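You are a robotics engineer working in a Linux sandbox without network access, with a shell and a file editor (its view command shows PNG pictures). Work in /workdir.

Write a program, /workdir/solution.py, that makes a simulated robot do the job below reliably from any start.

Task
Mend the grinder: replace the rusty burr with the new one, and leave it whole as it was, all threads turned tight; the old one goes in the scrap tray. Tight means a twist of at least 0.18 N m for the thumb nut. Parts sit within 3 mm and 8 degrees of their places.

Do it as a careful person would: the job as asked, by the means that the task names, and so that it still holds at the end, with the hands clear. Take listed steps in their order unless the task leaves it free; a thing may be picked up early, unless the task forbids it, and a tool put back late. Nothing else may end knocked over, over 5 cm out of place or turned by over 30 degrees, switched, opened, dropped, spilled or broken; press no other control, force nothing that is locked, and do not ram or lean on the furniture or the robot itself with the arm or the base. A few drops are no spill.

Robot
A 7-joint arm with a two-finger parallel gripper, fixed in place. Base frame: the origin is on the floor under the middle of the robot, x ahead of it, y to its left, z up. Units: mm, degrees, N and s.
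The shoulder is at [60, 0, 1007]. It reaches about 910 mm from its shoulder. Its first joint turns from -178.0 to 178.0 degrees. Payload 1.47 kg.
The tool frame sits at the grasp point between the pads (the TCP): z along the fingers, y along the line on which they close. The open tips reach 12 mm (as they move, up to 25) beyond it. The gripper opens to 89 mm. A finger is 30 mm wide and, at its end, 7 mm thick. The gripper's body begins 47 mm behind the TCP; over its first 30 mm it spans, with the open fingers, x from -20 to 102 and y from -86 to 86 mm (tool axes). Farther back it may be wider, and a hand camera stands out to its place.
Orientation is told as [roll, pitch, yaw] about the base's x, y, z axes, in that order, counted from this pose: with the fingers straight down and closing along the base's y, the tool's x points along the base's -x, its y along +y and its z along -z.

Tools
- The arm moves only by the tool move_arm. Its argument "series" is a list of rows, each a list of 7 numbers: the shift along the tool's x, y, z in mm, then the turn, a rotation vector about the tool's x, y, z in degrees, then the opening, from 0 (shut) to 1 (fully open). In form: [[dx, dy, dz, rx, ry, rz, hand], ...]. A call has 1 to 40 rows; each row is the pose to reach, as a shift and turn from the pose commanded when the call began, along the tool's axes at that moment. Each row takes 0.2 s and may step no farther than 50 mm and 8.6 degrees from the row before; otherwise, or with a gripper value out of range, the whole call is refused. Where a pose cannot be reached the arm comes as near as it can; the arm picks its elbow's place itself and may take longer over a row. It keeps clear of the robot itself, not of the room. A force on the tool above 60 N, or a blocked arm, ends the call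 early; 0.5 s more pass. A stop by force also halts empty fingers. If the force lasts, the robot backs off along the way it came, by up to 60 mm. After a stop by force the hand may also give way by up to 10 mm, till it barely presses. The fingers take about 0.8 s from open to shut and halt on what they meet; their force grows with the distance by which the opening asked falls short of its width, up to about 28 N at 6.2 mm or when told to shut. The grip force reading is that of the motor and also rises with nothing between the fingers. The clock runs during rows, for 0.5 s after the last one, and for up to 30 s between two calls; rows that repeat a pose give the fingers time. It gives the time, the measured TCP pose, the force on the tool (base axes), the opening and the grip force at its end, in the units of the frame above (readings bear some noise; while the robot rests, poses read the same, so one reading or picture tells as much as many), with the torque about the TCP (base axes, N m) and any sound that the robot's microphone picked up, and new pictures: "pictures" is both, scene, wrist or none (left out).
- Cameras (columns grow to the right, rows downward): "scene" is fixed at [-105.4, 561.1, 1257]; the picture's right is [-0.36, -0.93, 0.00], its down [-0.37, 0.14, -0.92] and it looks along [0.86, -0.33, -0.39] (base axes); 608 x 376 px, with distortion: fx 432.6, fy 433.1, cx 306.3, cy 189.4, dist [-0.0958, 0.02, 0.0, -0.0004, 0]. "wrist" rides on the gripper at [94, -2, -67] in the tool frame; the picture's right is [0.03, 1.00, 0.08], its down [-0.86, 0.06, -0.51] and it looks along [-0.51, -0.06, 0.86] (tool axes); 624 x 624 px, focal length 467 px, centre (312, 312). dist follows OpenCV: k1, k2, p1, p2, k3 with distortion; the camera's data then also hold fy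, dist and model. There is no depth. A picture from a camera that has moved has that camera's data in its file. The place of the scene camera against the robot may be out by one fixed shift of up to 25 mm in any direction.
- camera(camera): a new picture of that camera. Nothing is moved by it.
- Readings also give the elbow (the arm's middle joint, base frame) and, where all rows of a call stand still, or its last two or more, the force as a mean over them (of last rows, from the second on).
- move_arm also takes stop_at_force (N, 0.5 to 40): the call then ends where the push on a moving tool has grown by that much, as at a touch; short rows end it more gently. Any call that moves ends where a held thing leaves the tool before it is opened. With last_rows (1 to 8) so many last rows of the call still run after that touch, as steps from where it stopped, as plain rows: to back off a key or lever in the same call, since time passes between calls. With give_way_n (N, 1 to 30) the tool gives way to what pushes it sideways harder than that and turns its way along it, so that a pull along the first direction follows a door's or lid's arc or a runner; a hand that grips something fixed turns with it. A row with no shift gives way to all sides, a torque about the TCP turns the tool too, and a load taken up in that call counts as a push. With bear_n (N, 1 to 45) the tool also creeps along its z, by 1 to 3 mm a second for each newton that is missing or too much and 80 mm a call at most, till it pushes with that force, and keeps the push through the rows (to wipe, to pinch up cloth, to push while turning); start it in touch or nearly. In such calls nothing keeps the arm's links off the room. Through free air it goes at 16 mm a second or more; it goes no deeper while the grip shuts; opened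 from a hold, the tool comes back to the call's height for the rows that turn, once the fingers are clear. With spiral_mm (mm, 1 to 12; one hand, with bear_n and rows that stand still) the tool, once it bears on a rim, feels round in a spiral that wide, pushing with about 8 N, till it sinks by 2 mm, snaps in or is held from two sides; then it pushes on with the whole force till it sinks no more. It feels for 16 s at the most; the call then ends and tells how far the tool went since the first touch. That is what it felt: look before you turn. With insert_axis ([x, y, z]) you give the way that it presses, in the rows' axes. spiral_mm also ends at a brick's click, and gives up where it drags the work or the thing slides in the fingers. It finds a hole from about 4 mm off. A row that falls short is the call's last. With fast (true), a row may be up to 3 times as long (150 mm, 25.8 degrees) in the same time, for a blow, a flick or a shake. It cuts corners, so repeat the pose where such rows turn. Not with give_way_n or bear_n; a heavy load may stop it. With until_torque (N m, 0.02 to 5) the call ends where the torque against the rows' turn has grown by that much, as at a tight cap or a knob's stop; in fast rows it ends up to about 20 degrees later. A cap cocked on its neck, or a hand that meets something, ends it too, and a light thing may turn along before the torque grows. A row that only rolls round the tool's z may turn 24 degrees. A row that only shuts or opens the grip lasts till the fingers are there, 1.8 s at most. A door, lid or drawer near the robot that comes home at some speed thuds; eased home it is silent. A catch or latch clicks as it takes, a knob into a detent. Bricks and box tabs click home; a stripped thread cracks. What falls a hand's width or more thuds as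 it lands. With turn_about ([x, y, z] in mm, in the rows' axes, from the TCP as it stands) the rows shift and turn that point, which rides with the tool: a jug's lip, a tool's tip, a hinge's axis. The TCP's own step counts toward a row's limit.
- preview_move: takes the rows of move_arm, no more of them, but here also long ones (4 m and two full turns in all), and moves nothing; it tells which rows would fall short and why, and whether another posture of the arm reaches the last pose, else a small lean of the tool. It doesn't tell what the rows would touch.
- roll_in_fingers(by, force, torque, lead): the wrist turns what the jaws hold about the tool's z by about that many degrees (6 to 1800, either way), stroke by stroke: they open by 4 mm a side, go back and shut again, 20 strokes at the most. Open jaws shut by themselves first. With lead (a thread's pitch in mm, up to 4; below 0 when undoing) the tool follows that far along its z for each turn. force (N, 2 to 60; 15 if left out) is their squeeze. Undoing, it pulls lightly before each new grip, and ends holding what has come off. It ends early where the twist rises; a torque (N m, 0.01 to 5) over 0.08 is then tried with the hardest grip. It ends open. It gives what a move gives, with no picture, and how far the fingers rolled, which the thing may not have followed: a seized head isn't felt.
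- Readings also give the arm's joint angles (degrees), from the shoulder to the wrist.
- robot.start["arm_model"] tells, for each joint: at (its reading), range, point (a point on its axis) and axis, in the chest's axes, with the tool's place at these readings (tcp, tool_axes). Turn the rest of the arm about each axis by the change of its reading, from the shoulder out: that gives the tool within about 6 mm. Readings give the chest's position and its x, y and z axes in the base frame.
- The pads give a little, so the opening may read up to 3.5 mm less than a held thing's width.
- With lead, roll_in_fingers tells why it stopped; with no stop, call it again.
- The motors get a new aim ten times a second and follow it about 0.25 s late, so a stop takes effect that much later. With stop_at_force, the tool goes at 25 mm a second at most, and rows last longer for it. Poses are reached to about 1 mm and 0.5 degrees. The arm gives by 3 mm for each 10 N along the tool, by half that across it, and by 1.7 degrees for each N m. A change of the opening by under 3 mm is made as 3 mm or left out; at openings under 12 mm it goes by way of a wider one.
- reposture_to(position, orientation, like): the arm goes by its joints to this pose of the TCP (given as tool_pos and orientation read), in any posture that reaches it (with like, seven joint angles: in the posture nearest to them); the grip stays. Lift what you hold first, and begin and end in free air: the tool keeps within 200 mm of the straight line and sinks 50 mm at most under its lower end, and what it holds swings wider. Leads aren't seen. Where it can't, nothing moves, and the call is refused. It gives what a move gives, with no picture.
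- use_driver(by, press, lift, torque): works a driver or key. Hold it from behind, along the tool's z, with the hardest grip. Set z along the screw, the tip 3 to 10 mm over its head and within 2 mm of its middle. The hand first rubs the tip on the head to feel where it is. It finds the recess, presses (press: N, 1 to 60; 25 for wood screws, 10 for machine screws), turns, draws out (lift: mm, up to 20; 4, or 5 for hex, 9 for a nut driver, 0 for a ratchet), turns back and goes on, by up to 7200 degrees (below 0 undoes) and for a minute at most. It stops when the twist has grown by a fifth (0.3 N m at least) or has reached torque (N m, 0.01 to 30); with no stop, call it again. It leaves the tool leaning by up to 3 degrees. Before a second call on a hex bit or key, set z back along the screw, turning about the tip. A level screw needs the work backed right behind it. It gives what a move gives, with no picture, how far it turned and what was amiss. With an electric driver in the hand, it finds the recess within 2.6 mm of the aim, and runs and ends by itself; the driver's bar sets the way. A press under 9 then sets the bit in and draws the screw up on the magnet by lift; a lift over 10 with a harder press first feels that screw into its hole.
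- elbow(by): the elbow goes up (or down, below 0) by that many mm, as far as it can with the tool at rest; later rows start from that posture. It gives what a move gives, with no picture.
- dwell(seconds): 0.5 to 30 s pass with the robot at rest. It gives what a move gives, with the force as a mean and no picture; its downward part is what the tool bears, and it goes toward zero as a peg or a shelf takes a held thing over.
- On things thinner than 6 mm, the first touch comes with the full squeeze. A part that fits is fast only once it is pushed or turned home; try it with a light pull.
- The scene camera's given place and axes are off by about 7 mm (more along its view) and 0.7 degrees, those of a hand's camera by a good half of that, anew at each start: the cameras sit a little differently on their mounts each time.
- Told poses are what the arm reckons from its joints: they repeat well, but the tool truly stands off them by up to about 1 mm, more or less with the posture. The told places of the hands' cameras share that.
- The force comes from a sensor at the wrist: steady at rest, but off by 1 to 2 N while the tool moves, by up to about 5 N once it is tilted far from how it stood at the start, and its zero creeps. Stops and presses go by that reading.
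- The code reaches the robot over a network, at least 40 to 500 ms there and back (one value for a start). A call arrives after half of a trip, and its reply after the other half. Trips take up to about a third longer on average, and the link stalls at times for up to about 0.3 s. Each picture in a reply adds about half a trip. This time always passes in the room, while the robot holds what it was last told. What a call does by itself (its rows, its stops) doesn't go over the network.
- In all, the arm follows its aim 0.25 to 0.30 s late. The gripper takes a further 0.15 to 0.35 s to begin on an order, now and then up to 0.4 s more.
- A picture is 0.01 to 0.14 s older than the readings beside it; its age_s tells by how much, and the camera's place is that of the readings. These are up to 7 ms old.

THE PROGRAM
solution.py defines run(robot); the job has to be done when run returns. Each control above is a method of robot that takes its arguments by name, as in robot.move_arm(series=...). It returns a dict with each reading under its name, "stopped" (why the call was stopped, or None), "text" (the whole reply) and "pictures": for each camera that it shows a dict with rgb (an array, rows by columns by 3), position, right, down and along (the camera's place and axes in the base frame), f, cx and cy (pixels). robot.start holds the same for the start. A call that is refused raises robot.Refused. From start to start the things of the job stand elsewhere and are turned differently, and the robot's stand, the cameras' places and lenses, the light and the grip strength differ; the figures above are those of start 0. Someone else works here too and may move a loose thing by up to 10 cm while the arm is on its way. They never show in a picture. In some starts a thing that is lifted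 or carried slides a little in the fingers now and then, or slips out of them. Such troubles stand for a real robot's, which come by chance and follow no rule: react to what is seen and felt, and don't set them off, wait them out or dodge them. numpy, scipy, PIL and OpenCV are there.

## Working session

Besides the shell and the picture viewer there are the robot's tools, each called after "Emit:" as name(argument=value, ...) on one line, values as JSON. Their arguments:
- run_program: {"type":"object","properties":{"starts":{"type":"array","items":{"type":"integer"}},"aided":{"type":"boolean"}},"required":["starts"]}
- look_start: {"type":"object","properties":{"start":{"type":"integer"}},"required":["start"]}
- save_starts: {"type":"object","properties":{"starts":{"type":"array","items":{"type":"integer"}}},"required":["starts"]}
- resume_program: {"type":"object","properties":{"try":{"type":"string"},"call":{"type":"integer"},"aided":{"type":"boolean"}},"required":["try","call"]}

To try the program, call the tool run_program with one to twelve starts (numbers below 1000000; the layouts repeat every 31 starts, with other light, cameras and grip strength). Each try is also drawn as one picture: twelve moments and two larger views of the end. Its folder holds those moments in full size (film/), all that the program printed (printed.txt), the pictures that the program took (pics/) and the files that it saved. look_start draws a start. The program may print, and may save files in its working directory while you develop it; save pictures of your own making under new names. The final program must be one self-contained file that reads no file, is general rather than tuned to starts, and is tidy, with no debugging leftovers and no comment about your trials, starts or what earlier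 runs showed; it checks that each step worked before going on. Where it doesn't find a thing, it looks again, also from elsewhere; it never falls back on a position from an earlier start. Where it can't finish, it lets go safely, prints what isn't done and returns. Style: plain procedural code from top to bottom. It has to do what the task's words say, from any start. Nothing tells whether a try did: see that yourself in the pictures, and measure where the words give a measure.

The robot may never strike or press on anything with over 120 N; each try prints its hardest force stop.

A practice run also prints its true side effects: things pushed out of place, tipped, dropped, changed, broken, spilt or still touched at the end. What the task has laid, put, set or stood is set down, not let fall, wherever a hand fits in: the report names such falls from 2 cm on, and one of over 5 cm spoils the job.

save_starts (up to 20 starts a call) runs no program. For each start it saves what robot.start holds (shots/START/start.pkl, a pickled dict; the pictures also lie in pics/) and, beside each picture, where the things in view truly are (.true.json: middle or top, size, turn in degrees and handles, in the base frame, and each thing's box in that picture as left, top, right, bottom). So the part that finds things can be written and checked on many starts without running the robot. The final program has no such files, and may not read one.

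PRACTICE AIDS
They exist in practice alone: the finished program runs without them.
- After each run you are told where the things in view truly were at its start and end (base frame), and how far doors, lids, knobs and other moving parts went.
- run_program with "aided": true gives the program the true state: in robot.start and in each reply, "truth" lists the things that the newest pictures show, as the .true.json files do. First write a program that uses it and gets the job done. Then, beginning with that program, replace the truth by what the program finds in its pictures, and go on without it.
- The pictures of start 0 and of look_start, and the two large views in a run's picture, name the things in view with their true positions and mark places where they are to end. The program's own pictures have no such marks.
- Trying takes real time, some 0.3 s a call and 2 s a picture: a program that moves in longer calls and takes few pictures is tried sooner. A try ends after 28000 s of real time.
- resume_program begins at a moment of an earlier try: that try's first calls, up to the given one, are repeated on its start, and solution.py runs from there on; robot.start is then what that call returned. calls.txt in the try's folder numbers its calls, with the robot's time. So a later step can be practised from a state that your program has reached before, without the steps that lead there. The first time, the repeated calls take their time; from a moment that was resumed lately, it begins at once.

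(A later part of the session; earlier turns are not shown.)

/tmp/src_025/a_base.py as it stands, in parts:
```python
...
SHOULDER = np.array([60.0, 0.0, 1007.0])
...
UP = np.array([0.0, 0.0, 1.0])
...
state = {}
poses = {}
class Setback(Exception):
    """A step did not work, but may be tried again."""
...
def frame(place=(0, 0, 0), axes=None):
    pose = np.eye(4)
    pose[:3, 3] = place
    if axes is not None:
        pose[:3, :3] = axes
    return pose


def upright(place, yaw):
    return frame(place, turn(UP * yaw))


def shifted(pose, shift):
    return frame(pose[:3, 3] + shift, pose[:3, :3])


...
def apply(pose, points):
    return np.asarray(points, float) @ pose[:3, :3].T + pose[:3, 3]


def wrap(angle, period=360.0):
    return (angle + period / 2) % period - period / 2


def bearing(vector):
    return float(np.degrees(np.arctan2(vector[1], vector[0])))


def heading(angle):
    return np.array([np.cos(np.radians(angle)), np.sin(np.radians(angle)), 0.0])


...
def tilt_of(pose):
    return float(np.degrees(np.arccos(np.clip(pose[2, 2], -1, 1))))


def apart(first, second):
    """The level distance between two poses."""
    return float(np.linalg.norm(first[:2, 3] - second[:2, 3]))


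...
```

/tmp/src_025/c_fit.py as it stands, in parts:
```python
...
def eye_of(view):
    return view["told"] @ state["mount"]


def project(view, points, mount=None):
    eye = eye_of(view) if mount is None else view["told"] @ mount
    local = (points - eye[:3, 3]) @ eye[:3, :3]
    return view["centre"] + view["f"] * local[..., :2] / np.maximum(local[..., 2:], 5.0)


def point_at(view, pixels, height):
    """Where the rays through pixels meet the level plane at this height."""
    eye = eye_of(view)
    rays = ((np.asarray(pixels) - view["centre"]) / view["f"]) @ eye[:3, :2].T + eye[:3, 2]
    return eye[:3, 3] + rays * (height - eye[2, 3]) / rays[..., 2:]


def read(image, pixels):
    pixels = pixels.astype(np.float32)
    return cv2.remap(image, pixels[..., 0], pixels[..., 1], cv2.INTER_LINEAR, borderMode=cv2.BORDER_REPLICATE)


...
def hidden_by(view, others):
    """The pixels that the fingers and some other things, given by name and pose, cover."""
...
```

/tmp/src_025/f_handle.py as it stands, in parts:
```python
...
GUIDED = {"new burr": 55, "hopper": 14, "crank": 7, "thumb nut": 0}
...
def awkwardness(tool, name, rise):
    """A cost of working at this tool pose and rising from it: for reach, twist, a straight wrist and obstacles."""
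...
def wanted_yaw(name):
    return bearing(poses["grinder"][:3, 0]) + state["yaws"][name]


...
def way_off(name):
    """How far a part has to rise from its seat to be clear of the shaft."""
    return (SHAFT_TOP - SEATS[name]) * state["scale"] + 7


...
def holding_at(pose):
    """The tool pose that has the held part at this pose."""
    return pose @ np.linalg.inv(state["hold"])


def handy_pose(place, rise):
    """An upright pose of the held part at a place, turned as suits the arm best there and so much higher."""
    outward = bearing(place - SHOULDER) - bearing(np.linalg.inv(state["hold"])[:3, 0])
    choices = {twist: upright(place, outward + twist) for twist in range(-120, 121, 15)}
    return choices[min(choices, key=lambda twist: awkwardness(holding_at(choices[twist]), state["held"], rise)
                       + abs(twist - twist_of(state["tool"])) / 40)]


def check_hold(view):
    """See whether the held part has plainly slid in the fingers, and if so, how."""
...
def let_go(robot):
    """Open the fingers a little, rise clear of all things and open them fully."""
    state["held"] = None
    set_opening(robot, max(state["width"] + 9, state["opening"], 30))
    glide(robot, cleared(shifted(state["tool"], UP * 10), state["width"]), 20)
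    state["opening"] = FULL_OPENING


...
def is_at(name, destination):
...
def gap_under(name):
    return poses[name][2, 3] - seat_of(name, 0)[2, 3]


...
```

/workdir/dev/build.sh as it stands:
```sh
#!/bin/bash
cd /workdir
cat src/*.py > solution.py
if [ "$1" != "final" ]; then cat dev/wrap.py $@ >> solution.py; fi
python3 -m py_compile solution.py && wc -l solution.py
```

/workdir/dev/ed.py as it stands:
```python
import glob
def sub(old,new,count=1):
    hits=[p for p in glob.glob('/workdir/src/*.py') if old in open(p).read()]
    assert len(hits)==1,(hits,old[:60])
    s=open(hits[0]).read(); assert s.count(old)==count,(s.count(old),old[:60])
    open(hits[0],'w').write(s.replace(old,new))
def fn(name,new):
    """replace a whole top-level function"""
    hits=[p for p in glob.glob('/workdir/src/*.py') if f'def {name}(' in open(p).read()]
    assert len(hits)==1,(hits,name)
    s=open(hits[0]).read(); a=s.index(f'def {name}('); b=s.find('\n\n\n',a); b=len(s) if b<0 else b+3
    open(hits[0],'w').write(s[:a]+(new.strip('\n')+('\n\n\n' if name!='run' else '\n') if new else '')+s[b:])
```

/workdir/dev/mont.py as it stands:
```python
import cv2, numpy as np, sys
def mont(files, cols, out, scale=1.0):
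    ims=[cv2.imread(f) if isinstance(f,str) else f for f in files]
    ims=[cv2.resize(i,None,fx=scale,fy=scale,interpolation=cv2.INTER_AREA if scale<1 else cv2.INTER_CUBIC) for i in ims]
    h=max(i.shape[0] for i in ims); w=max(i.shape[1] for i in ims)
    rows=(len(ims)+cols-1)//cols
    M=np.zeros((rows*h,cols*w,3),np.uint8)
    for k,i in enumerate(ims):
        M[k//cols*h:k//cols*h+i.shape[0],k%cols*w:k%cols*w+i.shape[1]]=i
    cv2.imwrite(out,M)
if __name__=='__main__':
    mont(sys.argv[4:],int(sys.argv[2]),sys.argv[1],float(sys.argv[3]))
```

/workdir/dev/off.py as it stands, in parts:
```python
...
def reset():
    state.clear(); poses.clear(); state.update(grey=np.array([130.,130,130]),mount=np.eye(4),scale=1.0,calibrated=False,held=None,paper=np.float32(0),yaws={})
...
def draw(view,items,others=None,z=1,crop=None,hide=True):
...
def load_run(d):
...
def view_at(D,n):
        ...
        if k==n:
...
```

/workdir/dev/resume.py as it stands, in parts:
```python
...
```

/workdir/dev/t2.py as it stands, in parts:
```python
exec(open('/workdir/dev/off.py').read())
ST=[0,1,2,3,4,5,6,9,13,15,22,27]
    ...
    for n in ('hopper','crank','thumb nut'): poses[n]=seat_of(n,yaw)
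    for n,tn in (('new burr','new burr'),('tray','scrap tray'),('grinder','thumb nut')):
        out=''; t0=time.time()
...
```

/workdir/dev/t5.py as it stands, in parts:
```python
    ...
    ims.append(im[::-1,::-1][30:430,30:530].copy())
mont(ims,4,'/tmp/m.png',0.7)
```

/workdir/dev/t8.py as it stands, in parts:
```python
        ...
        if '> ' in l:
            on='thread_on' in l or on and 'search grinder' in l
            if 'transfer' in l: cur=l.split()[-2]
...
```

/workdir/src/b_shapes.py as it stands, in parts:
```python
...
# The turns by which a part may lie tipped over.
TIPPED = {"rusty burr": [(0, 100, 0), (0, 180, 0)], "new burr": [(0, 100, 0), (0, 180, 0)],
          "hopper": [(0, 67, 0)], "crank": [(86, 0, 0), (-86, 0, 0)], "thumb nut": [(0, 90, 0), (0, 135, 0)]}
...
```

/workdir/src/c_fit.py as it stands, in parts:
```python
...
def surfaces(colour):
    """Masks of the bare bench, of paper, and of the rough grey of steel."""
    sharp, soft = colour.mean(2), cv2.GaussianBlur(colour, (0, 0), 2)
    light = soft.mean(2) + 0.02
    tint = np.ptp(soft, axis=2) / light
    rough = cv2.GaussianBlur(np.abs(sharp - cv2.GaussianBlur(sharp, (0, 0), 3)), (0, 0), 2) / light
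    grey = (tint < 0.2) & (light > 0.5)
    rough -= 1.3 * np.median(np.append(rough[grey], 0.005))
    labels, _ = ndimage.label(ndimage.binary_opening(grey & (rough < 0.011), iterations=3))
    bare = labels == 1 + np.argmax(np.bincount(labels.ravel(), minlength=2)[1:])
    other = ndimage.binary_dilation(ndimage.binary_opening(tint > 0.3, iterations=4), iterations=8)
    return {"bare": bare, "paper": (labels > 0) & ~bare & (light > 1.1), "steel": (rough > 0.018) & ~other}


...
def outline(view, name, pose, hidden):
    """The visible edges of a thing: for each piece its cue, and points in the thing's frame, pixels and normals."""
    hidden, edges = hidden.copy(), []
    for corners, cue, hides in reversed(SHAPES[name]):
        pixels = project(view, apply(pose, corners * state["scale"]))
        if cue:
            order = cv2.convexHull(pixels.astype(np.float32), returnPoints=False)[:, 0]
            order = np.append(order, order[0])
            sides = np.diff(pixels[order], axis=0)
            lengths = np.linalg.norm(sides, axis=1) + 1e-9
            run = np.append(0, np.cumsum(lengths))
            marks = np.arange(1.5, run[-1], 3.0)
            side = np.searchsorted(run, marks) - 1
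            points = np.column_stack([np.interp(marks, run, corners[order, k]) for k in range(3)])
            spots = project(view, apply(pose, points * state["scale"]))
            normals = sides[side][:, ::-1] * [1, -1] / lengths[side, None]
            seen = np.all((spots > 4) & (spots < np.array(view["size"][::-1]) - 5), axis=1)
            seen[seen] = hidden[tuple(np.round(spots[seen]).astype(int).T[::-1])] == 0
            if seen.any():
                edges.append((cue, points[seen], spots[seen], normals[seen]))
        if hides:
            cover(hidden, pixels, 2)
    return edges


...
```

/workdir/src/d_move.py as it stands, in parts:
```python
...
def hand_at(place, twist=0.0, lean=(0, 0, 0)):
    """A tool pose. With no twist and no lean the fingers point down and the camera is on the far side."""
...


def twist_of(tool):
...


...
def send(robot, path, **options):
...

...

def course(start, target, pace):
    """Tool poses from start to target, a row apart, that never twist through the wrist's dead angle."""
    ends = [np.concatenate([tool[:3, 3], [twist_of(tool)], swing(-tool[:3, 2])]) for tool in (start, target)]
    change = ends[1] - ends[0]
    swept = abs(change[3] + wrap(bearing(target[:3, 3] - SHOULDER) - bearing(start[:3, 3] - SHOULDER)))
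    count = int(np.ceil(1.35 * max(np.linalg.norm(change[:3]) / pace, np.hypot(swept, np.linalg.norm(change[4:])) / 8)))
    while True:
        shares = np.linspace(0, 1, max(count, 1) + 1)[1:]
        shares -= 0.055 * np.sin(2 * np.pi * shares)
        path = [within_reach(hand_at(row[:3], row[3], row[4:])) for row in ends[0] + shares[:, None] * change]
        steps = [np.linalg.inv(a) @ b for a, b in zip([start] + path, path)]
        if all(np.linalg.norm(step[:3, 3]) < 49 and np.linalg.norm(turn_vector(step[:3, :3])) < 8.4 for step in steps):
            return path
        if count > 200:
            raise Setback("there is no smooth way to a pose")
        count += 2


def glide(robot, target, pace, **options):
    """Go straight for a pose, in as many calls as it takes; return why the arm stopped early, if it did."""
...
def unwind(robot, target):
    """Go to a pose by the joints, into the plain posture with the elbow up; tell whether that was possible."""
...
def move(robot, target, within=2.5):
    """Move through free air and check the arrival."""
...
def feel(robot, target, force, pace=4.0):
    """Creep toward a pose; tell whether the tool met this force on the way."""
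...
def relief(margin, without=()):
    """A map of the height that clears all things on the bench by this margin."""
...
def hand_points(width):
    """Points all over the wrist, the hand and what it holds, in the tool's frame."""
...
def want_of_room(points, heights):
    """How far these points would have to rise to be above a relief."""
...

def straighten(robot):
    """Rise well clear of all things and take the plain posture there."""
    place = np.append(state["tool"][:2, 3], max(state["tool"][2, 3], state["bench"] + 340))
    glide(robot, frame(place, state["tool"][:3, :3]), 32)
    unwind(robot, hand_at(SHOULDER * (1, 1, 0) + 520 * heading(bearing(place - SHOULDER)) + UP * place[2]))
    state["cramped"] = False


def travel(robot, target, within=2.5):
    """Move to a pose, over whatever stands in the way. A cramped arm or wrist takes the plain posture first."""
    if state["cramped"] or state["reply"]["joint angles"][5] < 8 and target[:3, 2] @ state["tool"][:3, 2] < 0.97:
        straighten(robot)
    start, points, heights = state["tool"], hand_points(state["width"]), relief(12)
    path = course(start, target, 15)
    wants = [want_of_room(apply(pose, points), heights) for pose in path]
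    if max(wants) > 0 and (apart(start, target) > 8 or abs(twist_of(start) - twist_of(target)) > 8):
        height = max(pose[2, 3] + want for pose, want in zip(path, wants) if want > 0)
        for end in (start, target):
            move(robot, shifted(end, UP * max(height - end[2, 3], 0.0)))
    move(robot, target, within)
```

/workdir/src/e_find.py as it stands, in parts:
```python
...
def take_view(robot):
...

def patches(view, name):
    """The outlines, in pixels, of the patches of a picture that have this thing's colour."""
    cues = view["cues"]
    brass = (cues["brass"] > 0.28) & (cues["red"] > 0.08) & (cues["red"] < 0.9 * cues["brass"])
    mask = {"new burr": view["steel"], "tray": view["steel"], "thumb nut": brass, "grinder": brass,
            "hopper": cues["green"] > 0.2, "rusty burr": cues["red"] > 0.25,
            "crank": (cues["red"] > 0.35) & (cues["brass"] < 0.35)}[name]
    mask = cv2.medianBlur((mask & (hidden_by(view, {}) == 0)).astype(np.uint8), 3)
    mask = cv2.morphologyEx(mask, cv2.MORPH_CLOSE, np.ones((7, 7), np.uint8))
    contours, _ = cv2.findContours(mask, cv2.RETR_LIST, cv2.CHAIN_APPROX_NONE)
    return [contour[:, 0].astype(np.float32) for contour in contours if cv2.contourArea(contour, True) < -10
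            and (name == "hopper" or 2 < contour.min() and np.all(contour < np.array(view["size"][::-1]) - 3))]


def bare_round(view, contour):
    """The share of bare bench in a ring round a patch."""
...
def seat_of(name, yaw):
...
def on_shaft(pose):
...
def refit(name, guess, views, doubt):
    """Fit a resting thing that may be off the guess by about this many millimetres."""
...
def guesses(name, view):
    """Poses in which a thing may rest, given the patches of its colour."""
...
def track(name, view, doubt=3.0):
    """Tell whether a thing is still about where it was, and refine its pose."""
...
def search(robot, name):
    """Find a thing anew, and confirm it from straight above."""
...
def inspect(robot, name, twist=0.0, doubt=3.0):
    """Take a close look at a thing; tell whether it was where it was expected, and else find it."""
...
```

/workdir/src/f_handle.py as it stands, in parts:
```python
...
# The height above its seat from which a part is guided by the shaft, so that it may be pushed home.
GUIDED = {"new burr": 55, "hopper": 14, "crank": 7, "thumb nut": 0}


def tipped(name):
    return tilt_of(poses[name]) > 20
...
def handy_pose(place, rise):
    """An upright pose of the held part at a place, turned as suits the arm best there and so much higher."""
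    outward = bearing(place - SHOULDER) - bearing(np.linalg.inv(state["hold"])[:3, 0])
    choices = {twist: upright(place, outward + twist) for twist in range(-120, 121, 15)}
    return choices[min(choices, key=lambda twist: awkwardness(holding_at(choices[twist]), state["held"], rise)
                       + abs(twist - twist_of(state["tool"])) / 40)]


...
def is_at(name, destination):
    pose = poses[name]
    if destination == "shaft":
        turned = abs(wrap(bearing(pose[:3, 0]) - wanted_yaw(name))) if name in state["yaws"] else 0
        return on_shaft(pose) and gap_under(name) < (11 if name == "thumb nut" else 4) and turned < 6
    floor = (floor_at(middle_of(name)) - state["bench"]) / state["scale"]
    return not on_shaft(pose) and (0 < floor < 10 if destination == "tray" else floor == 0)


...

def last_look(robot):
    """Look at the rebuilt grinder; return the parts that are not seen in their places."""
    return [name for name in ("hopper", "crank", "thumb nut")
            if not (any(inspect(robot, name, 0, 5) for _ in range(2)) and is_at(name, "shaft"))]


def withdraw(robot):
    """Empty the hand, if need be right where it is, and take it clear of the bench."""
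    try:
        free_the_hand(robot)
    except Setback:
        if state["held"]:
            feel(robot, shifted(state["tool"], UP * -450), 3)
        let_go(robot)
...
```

```bash
cd /workdir && cat > /tmp/e.py <<'E'
exec(open('/workdir/dev/ed.py').read())
fn('straighten','''
def straighten(robot):
    """Rise well clear of all things and take the plain posture there."""
    place = np.append(state["tool"][:2, 3], max(state["tool"][2, 3], state["bench"] + 340))
    glide(robot, frame(place, state["tool"][:3, :3]), 32)
    reach = np.linalg.norm((place - SHOULDER)[:2])
    unwind(robot, hand_at(place + (np.clip(reach, 450, 590) - reach) * heading(bearing(place - SHOULDER))))
    state["cramped"] = False
''')
fn('travel','''
def travel(robot, target, within=2.5):
    """Move to a pose, over whatever stands in the way. A held part is carried low wherever there is room."""
    joints = state["reply"]["joint angles"]
    askew = abs(joints[2]) > 70 and not state["held"]
    if state["cramped"] or askew or joints[5] < 8 and target[:3, 2] @ state["tool"][:3, 2] < 0.97:
        straighten(robot)
    start, points, heights = state["tool"], hand_points(state["width"]), relief(12)
    path = course(start, target, 15)
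    wants = [want_of_room(apply(pose, points), heights) for pose in path]
    if max(wants) > 0 and (apart(start, target) > 8 or abs(twist_of(start) - twist_of(target)) > 8):
        top = max(pose[2, 3] + want for pose, want in zip(path, wants) if want > 0)
        ends = [start, target]
        if state["held"]:
            low, wide = min(start[2, 3], target[2, 3]) + 10, relief(45)
            level = [start] + [shifted(pose, UP * (low - pose[2, 3])) for pose in path[:-1]] + [target]
            near = [k for k, pose in enumerate(level) if want_of_room(apply(pose, points), wide) > 0] or [0]
            ends = [level[max(near[0] - 1, 0)], level[min(near[-1] + 1, len(path))]]
        for pose in (ends[0], *(shifted(end, UP * max(top - end[2, 3], 0.0)) for end in ends), ends[1]):
            move(robot, pose, 5)
    move(robot, target, within)
''')
sub('''    choices = {twist: upright(place, outward + twist) for twist in range(-120, 121, 15)}
    return choices[min(choices, key=lambda twist: awkwardness(holding_at(choices[twist]), state["held"], rise)
                       + abs(twist - twist_of(state["tool"])) / 40)]
''','''    choices = [upright(place, outward + twist) for twist in range(-150, 151, 15)]
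    return min(choices, key=lambda pose: awkwardness(holding_at(pose), state["held"], rise)
               + swept(state["tool"], holding_at(pose)) / 12)
''')
sub('''def course(start, target, pace):''','''def swept(start, target):
    """How far the tool turns about the upright on its course from one pose to another."""
    round_the_base = wrap(bearing(target[:3, 3] - SHOULDER) - bearing(start[:3, 3] - SHOULDER))
    return abs(twist_of(target) - twist_of(start) + round_the_base)


def course(start, target, pace):''')
sub('''    swept = abs(change[3] + wrap(bearing(target[:3, 3] - SHOULDER) - bearing(start[:3, 3] - SHOULDER)))
    count = int(np.ceil(1.35 * max(np.linalg.norm(change[:3]) / pace, np.hypot(swept, np.linalg.norm(change[4:])) / 8)))
''','''    angle = np.hypot(swept(start, target), np.linalg.norm(change[4:]))
    count = int(np.ceil(1.35 * max(np.linalg.norm(change[:3]) / pace, angle / 8)))
''')
fn('thread_on','''
def stir(robot):
    """Rub the held part lightly round on the edge that it has met, so that it slips over it."""
    radii = 1.3 * np.sin(np.linspace(0, np.pi, 22)) ** 0.5
    path = [shifted(state["tool"], radius * heading(50 * k) - UP * min(0.7 * k, 2)) for k, radius in enumerate(radii)]
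    send(robot, path, stop_at_force=10)


def lower_on_shaft(robot, seat):
    """Lower the held part to its seat, feeling round wherever it stops short; tell whether it got there."""
    name = state["held"]
    height, lowest, middle, pokes = way_off(name) - 2, np.inf, np.zeros(3), 0
    while pokes < 14:
        aim = middle + 0.75 * np.sqrt(pokes) * heading(137.5 * pokes)
        move(robot, holding_at(shifted(seat, aim + UP * height)), 0.35)
        feel(robot, holding_at(shifted(seat, aim - UP * 5)), 3.5, 2)
        if gap_under(name) > SEATED[name]:
            stir(robot)
            guided = gap_under(name) < GUIDED[name] * state["scale"]
            feel(robot, holding_at(shifted(seat, aim - UP * 3)), 9 if guided else 3.5, 2)
        gap = gap_under(name)
        if gap <= SEATED[name]:
            return True
        if gap < lowest - 4:
            lowest, middle, pokes = gap, aim, 0
        height, pokes = gap + 2, pokes + 1
        move(robot, shifted(state["tool"], UP * 2), 1)
    return False


def thread_on(robot):
    """Bring the held part over the shaft, lower it and let go of it."""
    name = state["held"]
    for _ in range(3):
        seat = (seat_of(name, wanted_yaw(name)) if name in state["yaws"]
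                else handy_pose(seat_of(name, 0)[:3, 3], way_off(name) + 6))
        travel(robot, holding_at(shifted(seat, UP * (way_off(name) + 6))))
        view = take_view(robot)
        if track("grinder", view):
            break
        search(robot, "grinder")
    else:
        raise Setback("the grinder can't be made out")
    check_hold(view)
    seat = seat_of(name, wanted_yaw(name) if name in state["yaws"] else bearing(seat[:3, 0]))
    if not lower_on_shaft(robot, seat):
        raise Setback(f"the {name} does not go down the shaft")
    gap = gap_under(name)
    let_go(robot)
    poses[name] = shifted(seat, UP * gap * (name == "thumb nut"))
''')
sub('''"crank": 7, "thumb nut": 0}
''','''"crank": 7, "thumb nut": 0}
# The height above its seat at which a part may be let go: the nut rests on the top of its thread.
SEATED = {"new burr": 3.5, "hopper": 3.5, "crank": 3.5, "thumb nut": 10}
''')
sub('gap_under(name) < (11 if name == "thumb nut" else 4) and turned < 6','gap_under(name) < SEATED[name] + 1 and turned < 7')
sub("radii = 1.3 * np.sin(np.linspace(0, np.pi, 22)) ** 0.5","radii = np.interp(range(22), [2, 8, 18, 21], [0, 0.9, 1.3, 0])")
fn('last_look','''
def last_look(robot):
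    """Look at the rebuilt grinder, if need be from several sides; return the parts not seen in their places."""
    amiss = []
    for name in ("hopper", "crank", "thumb nut"):
        for twist in (0, 90, -90):
            poses[name] = seat_of(name, wanted_yaw(name) if name in state["yaws"] else 0)
            if inspect(robot, name, twist) and is_at(name, "shaft") and gap_under(name) < 3:
                break
        else:
            amiss.append(name)
    return amiss
''')
# rings on a thing's upper side show from above only
sub('''    hidden, edges = hidden.copy(), []
''','''    hidden, edges = hidden.copy(), []
    eye_level = (np.linalg.inv(pose) @ eye_of(view))[2, 3] / state["scale"]
''')
sub('''        if cue:
            order =''','''        if cue and (hides or corners[0, 2] <= max(eye_level, 0)):
            order =''')
sub('''    other = ndimage.binary_dilation(ndimage.binary_opening(tint > 0.3, iterations=4), iterations=8)
    return {"bare": bare, "paper": (labels > 0) & ~bare & (light > 1.1), "steel": (rough > 0.018) & ~other}
''','''    coloured = ndimage.binary_opening(tint > 0.3, iterations=4)
    return {"bare": bare, "paper": (labels > 0) & ~bare & (light > 1.1), "grey": ~bare & ~coloured,
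            "steel": (rough > 0.018) & ~ndimage.binary_dilation(coloured, iterations=8)}
''')
sub('"""Masks of the bare bench, of paper, and of the rough grey of steel."""','"""Masks of the bare bench, of paper, of other grey things, and of the rough grey of steel."""')
sub('''def patches(view, name):''','''def lumps(view):
    """A mask of the grey things that are as thick as a burr, but for those known to be something else."""
    known = hidden_by(view, {name: pose for name, pose in poses.items() if name != "new burr"})
    size = round(14 + 22 * view["f"][0] / (eye_of(view)[2, 3] - state["bench"]))
    disc = cv2.getStructuringElement(cv2.MORPH_ELLIPSE, (size, size))
    grey = ndimage.binary_fill_holes(view["grey"] & (known == 0))
    return cv2.erode(cv2.morphologyEx(grey.astype(np.uint8), cv2.MORPH_OPEN, disc), None, iterations=3) > 0


def patches(view, name):''')
sub('''    mask = {"new burr": view["steel"], "tray": view["steel"], "thumb nut": brass, "grinder": brass,
            "hopper": cues["green"] > 0.2, "rusty burr": cues["red"] > 0.25,
            "crank": (cues["red"] > 0.35) & (cues["brass"] < 0.35)}[name]
''','''    masks = {"tray": view["steel"], "thumb nut": brass, "grinder": brass, "hopper": cues["green"] > 0.2,
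             "rusty burr": cues["red"] > 0.25, "crank": (cues["red"] > 0.35) & (cues["brass"] < 0.35)}
    mask = masks[name] if name in masks else lumps(view)
''')
sub("[(0, 100, 0), (0, 180, 0)]","[(0, 108, 0), (0, 180, 0)]",2)
E
python3 /tmp/e.py; cat dev/t2.py; cat > /tmp/a.py <<'E'
exec(open('/workdir/dev/off.py').read())
reset(); D=load_run('/workdir/runs/025_start19'); st,ps=pickle.loads(D['snaps'][4][2]); state.update(st); poses.update(ps)
ims=[]
for n in (193,195,197,199,201,203):
    v=view_at(D,n); R={}; t0=time.time(); P=patches(v,'new burr'); t1=time.time()
    im=draw(v,{}); cv2.polylines(im,[c.astype(np.int32) for c in P],True,(0,0,255),2); ims.append(im)
    for g in guesses('new burr',v):
        p,q=refit('new burr',g,[v],7); k=round(tilt_of(g))
        if not on_shaft(g): R[k]=max(R.get(k,0),round(q,2))
    print(n,R,'%.2f'%(t1-t0),[(round(2*cv2.minEnclosingCircle(point_at(v,c,755)[:,:2].astype(np.float32))[1]),round(bare_round(v,c),2)) for c in P])
mont(ims,3,'/tmp/m.png',0.6)
E
python3 /tmp/a.py
```

```text
exec(open('/workdir/dev/off.py').read())
ST=[0,1,2,3,4,5,6,9,13,15,22,27]
CAL=pickle.load(open('dev/cal.pkl','rb'))
ims=[]
for s in ST:
    reset(); V,L=views_of(f'runs/013_start{s}'); T=pickle.load(open(f'runs/013_start{s}/truth.pkl','rb'))
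    g,state['scale'],state['mount']=CAL[s]; state['calibrated']=True; state['bench']=g[2,3]
    poses['grinder']=g; yaw=bearing(g[:3,0])
    for n in ('hopper','crank','thumb nut'): poses[n]=seat_of(n,yaw)
    for n,tn in (('new burr','new burr'),('tray','scrap tray'),('grinder','thumb nut')):
        out=''; t0=time.time()
        for vi in [1,2,3,4]+list(range(9,len(V))):
            px=project(V[vi],np.array(T[tn]['centre'])); vis=np.all((px>20)&(px<604))
            if n=='tray': F=[(poses.pop('tray'),1)] if spot_tray(V[vi]) else []
            else: F=[refit(n,q,[V[vi]],7) for q in guesses(n,V[vi])]
            if F:
                p,q=max(F,key=lambda f:f[1]-0.1*(tilt_of(f[0])>20)); e=p[:2,3]-T[tn]['centre'][:2]
                out+=f' {vi}:{q:.2f}'+(f'({e[0]:.0f},{e[1]:.0f})' if np.linalg.norm(e)<20 else 'X')+('T' if tilt_of(p)>20 else '')
            elif vis: out+=f' {vi}:MISS'
        print(s,n,round(time.time()-t0,1),out)
193 {0: 0.59, 108: 0.46, 180: 1.0} 0.02 [(43, 0.6)]
195 {0: 0.27, 108: 0.32, 180: 0.99} 0.03 [(43, 0.63)]
197 {0: 0.54, 108: 0.44, 180: 0.97} 0.02 [(44, 0.62)]
199 {0: 0.27, 108: 0.34, 180: 0.99} 0.03 [(43, 0.63)]
201 {0: 0.61, 108: 0.58, 180: 1.0} 0.02 [(45, 0.63)]
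203 {0: 0.4, 108: 0.66, 180: 0.75} 0.02 [(45, 0.58)]
```

View /tmp/m.png

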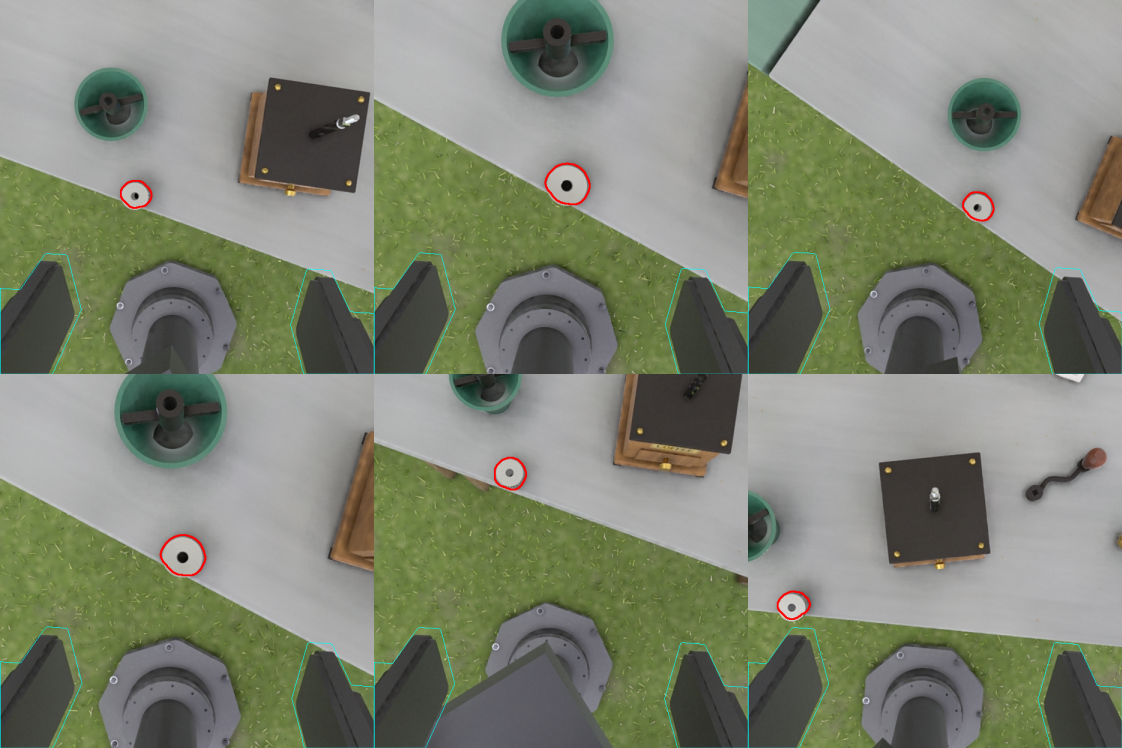

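```bash
cd /workdir && cat > /tmp/e.py <<'E'
exec(open('/workdir/dev/ed.py').read())
sub('ndimage.binary_fill_holes(view["grey"] & (known == 0))','ndimage.binary_fill_holes(view["grey"]) & (known == 0)')
E
python3 /tmp/e.py; cat > dev/t9.py <<'E'
exec(open('/workdir/dev/off.py').read())
import re
from multiprocessing import Pool
def one(d):
    reset(); D=load_run(d); st,ps=pickle.loads(D['snaps'][0][2]); state.update(st); poses.update(ps); P=poses.pop('new burr'); out=d[-11:]
    n0=int([l for l in open(d+'/log.txt') if 'calibrate True' in l][0].split()[0])
    for n in [v[0] for v in D['views'] if v[0]<=n0][:-3]:
        v=view_at(D,n); px=project(v,P[:3,3]); vis=np.all((px>25)&(px<599)) and not hidden_by(v,poses)[int(px[1]),int(px[0])]
        F=[refit('new burr',q,[v],7) for q in guesses('new burr',v)]
        if F:
            p,q=max(F,key=lambda f:f[1]-0.25*(tilt_of(f[0])>20)); e=apart(p,P)
            out+=f' {q:.2f}/{max(f[1] for f in F if tilt_of(f[0])>20):.2f}'+('' if e<3 else f'({e:.0f})')+('T' if tilt_of(p)>20 else '')
        elif vis: out+=' MISS'
    return out
print('\n'.join(Pool(2).map(one,sorted(glob.glob('/workdir/runs/%s_*'%sys.argv[1])))))
E
python3 dev/t9.py 02[145]; python3 dev/resume.py 025_start19:4
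```

```text
/021_start0 0.65/0.62 0.74/0.57 0.64/0.55 0.73/0.60
/021_start1 0.71/0.55(11) 0.75/0.56(13) 0.74/0.61(11) 0.73/0.65(11)
021_start13 0.66/0.60 0.90/0.74
/021_start2 0.66/0.74 0.75/0.67 MISS
021_start22 MISS 0.56/0.60 0.76/0.63 0.71/0.64 MISS
/021_start3 MISS 0.68/0.76 0.78/0.66 0.70/0.63 0.83/0.54
/021_start4 0.70/0.67 0.63/0.64 0.72/0.65 0.77/0.60
/021_start5 0.76/0.71 0.63/0.58(3)
/021_start6 0.67/0.61 0.67/0.65 0.82/0.73 MISS
/021_start7 0.78/0.67 0.69/0.62 0.78/0.65 0.83/0.77
/021_start8 0.62/0.58 0.68/0.60 0.77/0.61
/021_start9 0.79/0.63
024_start10 0.62/0.56 0.74/0.59 MISS MISS
024_start11 0.76/0.65 0.69/0.56 0.73/0.60 0.70/0.55
024_start12 0.57/0.61 0.61/0.54 0.65/0.56
024_start14 0.79/0.68 0.72/0.56 MISS
024_start15 0.76/0.62 0.60/0.66 0.75/0.70 0.62/0.62 0.64/0.58
024_start16 0.62/0.63 0.63/0.51
024_start17 0.66/0.66 0.65/0.70 MISS
024_start18 MISS 0.66/0.55 0.73/0.60
024_start19 0.76/0.72 0.70/0.56 0.72/0.60 0.43/0.62(3)
024_start20 0.61/0.58(4) 0.64/0.59
024_start21 0.74/0.67 0.68/0.58 0.83/0.72
024_start23 0.65/0.68 0.66/0.68
025_start13 0.67/0.57 0.84/0.74
025_start16 0.66/0.59 0.65/0.53
025_start19 0.72/0.65 0.67/0.60 0.67/0.56 0.38/0.59
025_start24 0.74/0.67 0.63/0.67 0.64/0.63 0.66/0.54
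025_start25 0.73/0.62 0.74/0.61
025_start26 0.67/0.62 0.57/0.57 MISS
025_start27 0.69/0.62 0.93/0.98 0.79/0.66
025_start28 0.73/0.65 0.70/0.69 0.85/0.77
025_start29 0.76/0.61 0.79/0.68 0.77/0.64 0.84/0.74
/025_start3 0.73/0.61 0.65/0.67 0.75/0.62 0.72/0.65 0.75/0.53
025_start30 0.66/0.48 0.76/0.60 0.64/0.63 0.67/0.59
/025_start9 0.71/0.70
1395 solution.py
025_start19 resume at call 174 after ['rusty burr', 'tray']
```

Emit:
resume_program(try="025_start19", call=191, aided=true)

```text
start 19: the program ran to its end; ended at 960 s after 302 calls; force stops 0; side effects: mill crank is still touched; picture: runs/026_start19/film.png
truly, at the start (base frame, mm): coffee grinder middle [472.0, 396.0, 828.0], turned -40.0 degrees; new burr middle [321.0, 427.0, 758.0], turned -35.0 degrees; hopper middle [475.0, 399.0, 855.0], turned -40.0 degrees; crank middle [509.0, 371.0, 905.0], turned -40.0 degrees; thumb nut middle [475.0, 399.0, 909.0], turned -3.0 degrees; rusty burr middle [475.0, 399.0, 836.0], turned -40.0 degrees; mill scrap top [672.0, 83.0, 749.0], turned -43.0 degrees
truly, at the end (base frame, mm): coffee grinder middle [472.0, 396.0, 828.0], turned -40.0 degrees; new burr middle [475.0, 399.0, 836.0], turned 137.0 degrees; hopper middle [475.0, 400.0, 855.0], turned -41.0 degrees; crank middle [509.0, 369.0, 900.0], turned -40.0 degrees; thumb nut middle [552.0, 369.0, 757.0], turned 159.0 degrees; rusty burr middle [672.0, 82.0, 762.0], turned -77.0 degrees; mill scrap top [672.0, 83.0, 749.0], turned -43.0 degrees; leaflet middle [745.0, 605.0, 872.0], turned -64.0 degrees; scrap tray middle [672.0, 83.0, 757.0], turned -43.0 degrees
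Trying again: the thumb nut slipped out of the fingers.
Trying again: the thumb nut slipped out of the fingers.
Trying again: the fingers met something above the thumb nut.
Trying again: the fingers met something above the thumb nut.
Trying again: the fingers met something above the thumb nut.
Trying again: the fingers met something above the thumb nut.
Trying again: the fingers met something above the thumb nut.
Trying again: the fingers met something above the thumb nut.
Giving up the thumb nut could not be brought to the shaft
```

```bash
cd /workdir && grep -v "track grinder True\|feel False\|free_the\|> search" runs/026_start19/log.txt | cut -c1-140 | head -84
```

```text
174   368  > transfer new burr shaft
176   372    track new burr False q0.00 (320.8 426.1 744.5 y4.7 t0.0) TRUE [255.0, 450.0] z746.0 y179.0 t180
176   372    spot new burr True (253.6 449.3 769.8 y26.1 t179.2) TRUE [255.0, 450.0] z746.0 y179.0 t180
178   375    track new burr True q1.00 (254.9 448.9 769.8 y25.6 t179.4) TRUE [255.0, 450.0] z746.0 y179.0 t180
187   392    grasp new burr w 34.4 q1.00 hold [-3.3  0.5 11.3] [-179.4    0.    -0.1] TRUE [255.0, 450.0] z746.0 y179.0 t180
188   394    > stand_up
194   410      feel True tool-target [-0.2  0.  17.2] F [0.0, 0.2, 0.3]
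200   419      spot new burr True (512.4 216.6 769.7 y162.0 t179.9) 
202   422      spot new burr True (512.2 216.9 769.7 y178.1 t180.0) 
204   425    track new burr True q1.00 (512.0 217.1 769.8 y177.9 t179.5) 
214   443    grasp new burr w 34.4 q1.00 hold [-6.2  0.1 12.6] [176.9  -0.1 -31.4] TRUE [513.0, 217.0] z746.0 y132.0 t180
215   445    > stand_up
218   457      feel True tool-target [ 0.3  0.6 18.8] F [-0.2, 0.1, 0.9]
226   471      spot new burr True (526.3 215.2 764.4 y-150.6 t112.9) TRUE [537.0, 222.0] z739.0 y120.0 t114
228   474      spot new burr False  TRUE [537.0, 222.0] z739.0 y120.0 t114
230   477      spot new burr True (533.3 218.5 744.5 y23.0 t0.0) TRUE [537.0, 222.0] z739.0 y120.0 t114
232   481      spot new burr True (526.5 215.8 764.4 y-148.7 t112.6) TRUE [537.0, 222.0] z739.0 y120.0 t114
234   484    track new burr True q0.75 (526.1 216.0 764.9 y-148.8 t114.5) TRUE [537.0, 222.0] z739.0 y120.0 t114
243   502    grasp new burr w 35.6 q0.75 hold [-10.1  -0.3  16.9] [ 132.    -0.6 -121.7] TRUE [537.0, 222.0] z739.0 y120.0 t114
244   503    > stand_up
247   515      feel True tool-target [ 0.2  0.1 18.1] F [-0.5, -0.4, 0.8]
255   530      spot new burr True (528.3 219.0 744.5 y-43.6 t0.0) TRUE [529.0, 220.0] z746.0 y115.0 t0
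257   533      spot new burr True (528.1 219.2 744.5 y-40.8 t0.0) TRUE [529.0, 220.0] z746.0 y115.0 t0
259   536    track new burr True q0.78 (527.9 219.3 744.5 y-36.9 t0.0) TRUE [529.0, 220.0] z746.0 y115.0 t0
266   551    feel True tool-target [ 0.2 -0.3  3.2] F [-0.2, -0.6, 0.2]
268   554    grasp new burr w 34.7 q0.73 hold [-13.7  -0.2  26.5] [ -0.1 -45.2   0. ] TRUE [528.0, 220.0] z746.0 y115.0 t0
269   556    > thread_on
273   562      check_hold q0.90 hold [-13.7  -0.2  26.5] [ -0.1 -45.2   0. ] (475.1 398.9 923.6 y-20.0 t0.3) TRUE [475.0, 400.0] z924.0 y134
278   579      feel True tool-target [ 0.6 -0.2  5.8] F [-0.6, -0.4, 0.2]
282   586    track new burr True q0.68 (474.7 398.7 822.3 y-22.4 t0.0) TRUE [475.0, 399.0] z823.0 y137.0 t0
282   586  > transfer hopper shaft
284   590    track hopper True q0.89 (293.8 559.6 744.5 y163.6 t0.0) TRUE [294.0, 560.0] z746.0 y-17.0 t0
295   608    grasp hopper w 21.3 q0.83 hold [ 0.1 -0.3 75.5] [0.1 0.1 0. ] TRUE [294.0, 560.0] z746.0 y-16.0 t0
296   610    > thread_on
300   617      check_hold q0.87 hold [ 0.1 -0.3 75.5] [0.1 0.1 0. ] (474.5 398.2 923.4 y139.8 t0.2) TRUE [475.0, 399.0] z923.0 y-41.0 t0
305   631      feel True tool-target [-0.1  0.5 30.1] F [-0.2, -0.2, -2.0]
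307   640      feel True tool-target [-0.1 -0.2  4.4] F [0.1, -0.5, -2.0]
311   646    track hopper True q0.84 (474.9 399.2 822.6 y139.4 t0.0) TRUE [475.0, 399.0] z823.0 y-41.0 t0
311   646  > transfer crank shaft
314   651    track crank True q0.90 (594.6 322.0 744.5 y-16.7 t0.0) TRUE [636.0, 310.0] z746.0 y-17.0 t0
324   668    grasp crank w 17.6 q0.95 hold [ 0.6  0.3 24.6] [-0.1 -0.4  0. ] TRUE [636.0, 310.0] z746.0 y-16.0 t0
325   670    > thread_on
328   675      check_hold q0.92 hold [ 0.6  0.3 24.6] [-0.1 -0.4  0. ] (474.9 399.1 923.7 y-40.1 t0.4) TRUE [508.0, 371.0] z922.0 y-40.0 t0
332   683      feel True tool-target [0.1 0.2 6.9] F [-0.1, -0.4, 0.9]
336   688    track crank True q0.71 (474.3 399.0 887.8 y-39.6 t4.8) TRUE [509.0, 370.0] z879.0 y-40.0 t5
336   688  > transfer thumb nut shaft
339   694    track thumb nut True q0.69 (632.4 189.9 766.0 y115.0 t137.8) TRUE [636.0, 183.0] z741.0 y-21.0 t90
347   712    grasp thumb nut w 26.0 q0.69 hold [-12.6   0.   15.2] [-153.6   -0.7   92.3] TRUE [635.0, 182.0] z741.0 y-21.0 t90
348   713    > stand_up
353   730      feel True tool-target [-0.4 -0.4 15. ] F [-0.8, -0.2, 1.1]
361   746      spot thumb nut True (657.0 334.9 765.4 y77.8 t135.1) TRUE [656.0, 327.0] z739.0 y44.0 t53
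363   749      spot thumb nut True (663.0 326.6 765.2 y-12.0 t134.4) TRUE [656.0, 327.0] z739.0 y44.0 t53
364   750    track thumb nut True q0.77 (663.0 327.0 765.2 y-5.4 t134.5) TRUE [656.0, 327.0] z739.0 y44.0 t53
369   760    grasp thumb nut w 26.3 q0.77 hold [ 4.3 -0.  13.1] [-166.     0.1  -69.1] TRUE [656.0, 327.0] z739.0 y44.0 t54
370   762    > stand_up
375   775      feel True tool-target [-5.3 -1.8 15.8] F [0.1, -0.2, 0.2]
381   784      spot thumb nut True (655.2 322.6 765.4 y-74.2 t135.3) TRUE [655.0, 330.0] z739.0 y77.0 t53
383   787      spot thumb nut True (654.7 322.8 765.2 y-77.2 t134.7) TRUE [655.0, 330.0] z739.0 y77.0 t53
384   788    track thumb nut True q0.85 (654.1 322.8 765.5 y-85.1 t135.6) TRUE [655.0, 330.0] z739.0 y77.0 t53
390   803    grasp thumb nut w 26.3 q0.85 hold [-12.3  -0.1  14.3] [-160.    -0.2   81.9] TRUE [655.0, 330.0] z739.0 y77.0 t54
391   804    > stand_up
394   810      SETBACK the thumb nut slipped out of the fingers
398   816      spot thumb nut True (654.6 322.0 765.4 y-128.3 t135.2) TRUE [660.0, 329.0] z741.0 y-87.0 t90
400   818      spot thumb nut True (659.6 328.4 744.5 y2.8 t0.0) TRUE [660.0, 329.0] z741.0 y-87.0 t90
401   820    track thumb nut True q0.66 (659.5 328.4 744.5 y3.3 t0.0) TRUE [660.0, 329.0] z741.0 y-87.0 t90
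409   834    grasp thumb nut w 26.3 q0.56 hold [-0.2 -0.1 26.3] [-0.   0.5 -0. ] TRUE [660.0, 329.0] z741.0 y-87.0 t90
410   836    > thread_on
411   838      SETBACK the thumb nut slipped out of the fingers
415   845      spot thumb nut True (559.3 370.2 765.3 y11.6 t134.9) TRUE [552.0, 369.0] z741.0 y159.0 t90
417   848      spot thumb nut True (552.0 368.4 744.5 y-3.2 t0.0) TRUE [552.0, 369.0] z741.0 y159.0 t90
418   849    track thumb nut True q0.71 (551.9 368.6 744.5 y-2.9 t0.0) TRUE [552.0, 369.0] z741.0 y159.0 t90
421   857    feel True tool-target [  1.1   0.2 163. ] F [0.2, -0.3, 1.1]
425   863      spot thumb nut True (552.2 368.3 744.5 y-2.1 t0.0) TRUE [552.0, 369.0] z741.0 y159.0 t90
427   865      spot thumb nut True (544.8 365.4 765.2 y-155.0 t134.4) TRUE [552.0, 369.0] z741.0 y159.0 t90
428   867    track thumb nut True q0.57 (544.6 366.0 765.2 y-165.1 t134.6) TRUE [552.0, 369.0] z741.0 y159.0 t90
433   876    feel True tool-target [ -0.6  -1.  152.6] F [0.2, 0.3, 1.3]
437   883      spot thumb nut True (544.8 366.0 765.3 y-167.1 t135.0) TRUE [552.0, 369.0] z741.0 y159.0 t90
439   886      spot thumb nut True (554.6 361.3 765.5 y-65.5 t135.7) TRUE [552.0, 369.0] z741.0 y159.0 t90
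440   887    track thumb nut True q0.66 (554.0 361.0 765.4 y-75.1 t135.2) TRUE [552.0, 369.0] z741.0 y159.0 t90
443   896    feel True tool-target [  0.2   1.1 148. ] F [-0.3, 1.3, 2.3]
447   903      spot thumb nut True (552.3 368.3 744.5 y-2.0 t0.0) TRUE [552.0, 369.0] z741.0 y159.0 t90
449   906      spot thumb nut True (544.8 365.1 765.2 y-154.0 t134.4) TRUE [552.0, 369.0] z741.0 y159.0 t90
450   907    track thumb nut True q0.57 (544.5 365.7 765.2 y-165.7 t134.2) TRUE [552.0, 369.0] z741.0 y159.0 t90
454   916    feel True tool-target [ -0.7  -1.5 152. ] F [1.0, 0.3, 1.7]
```

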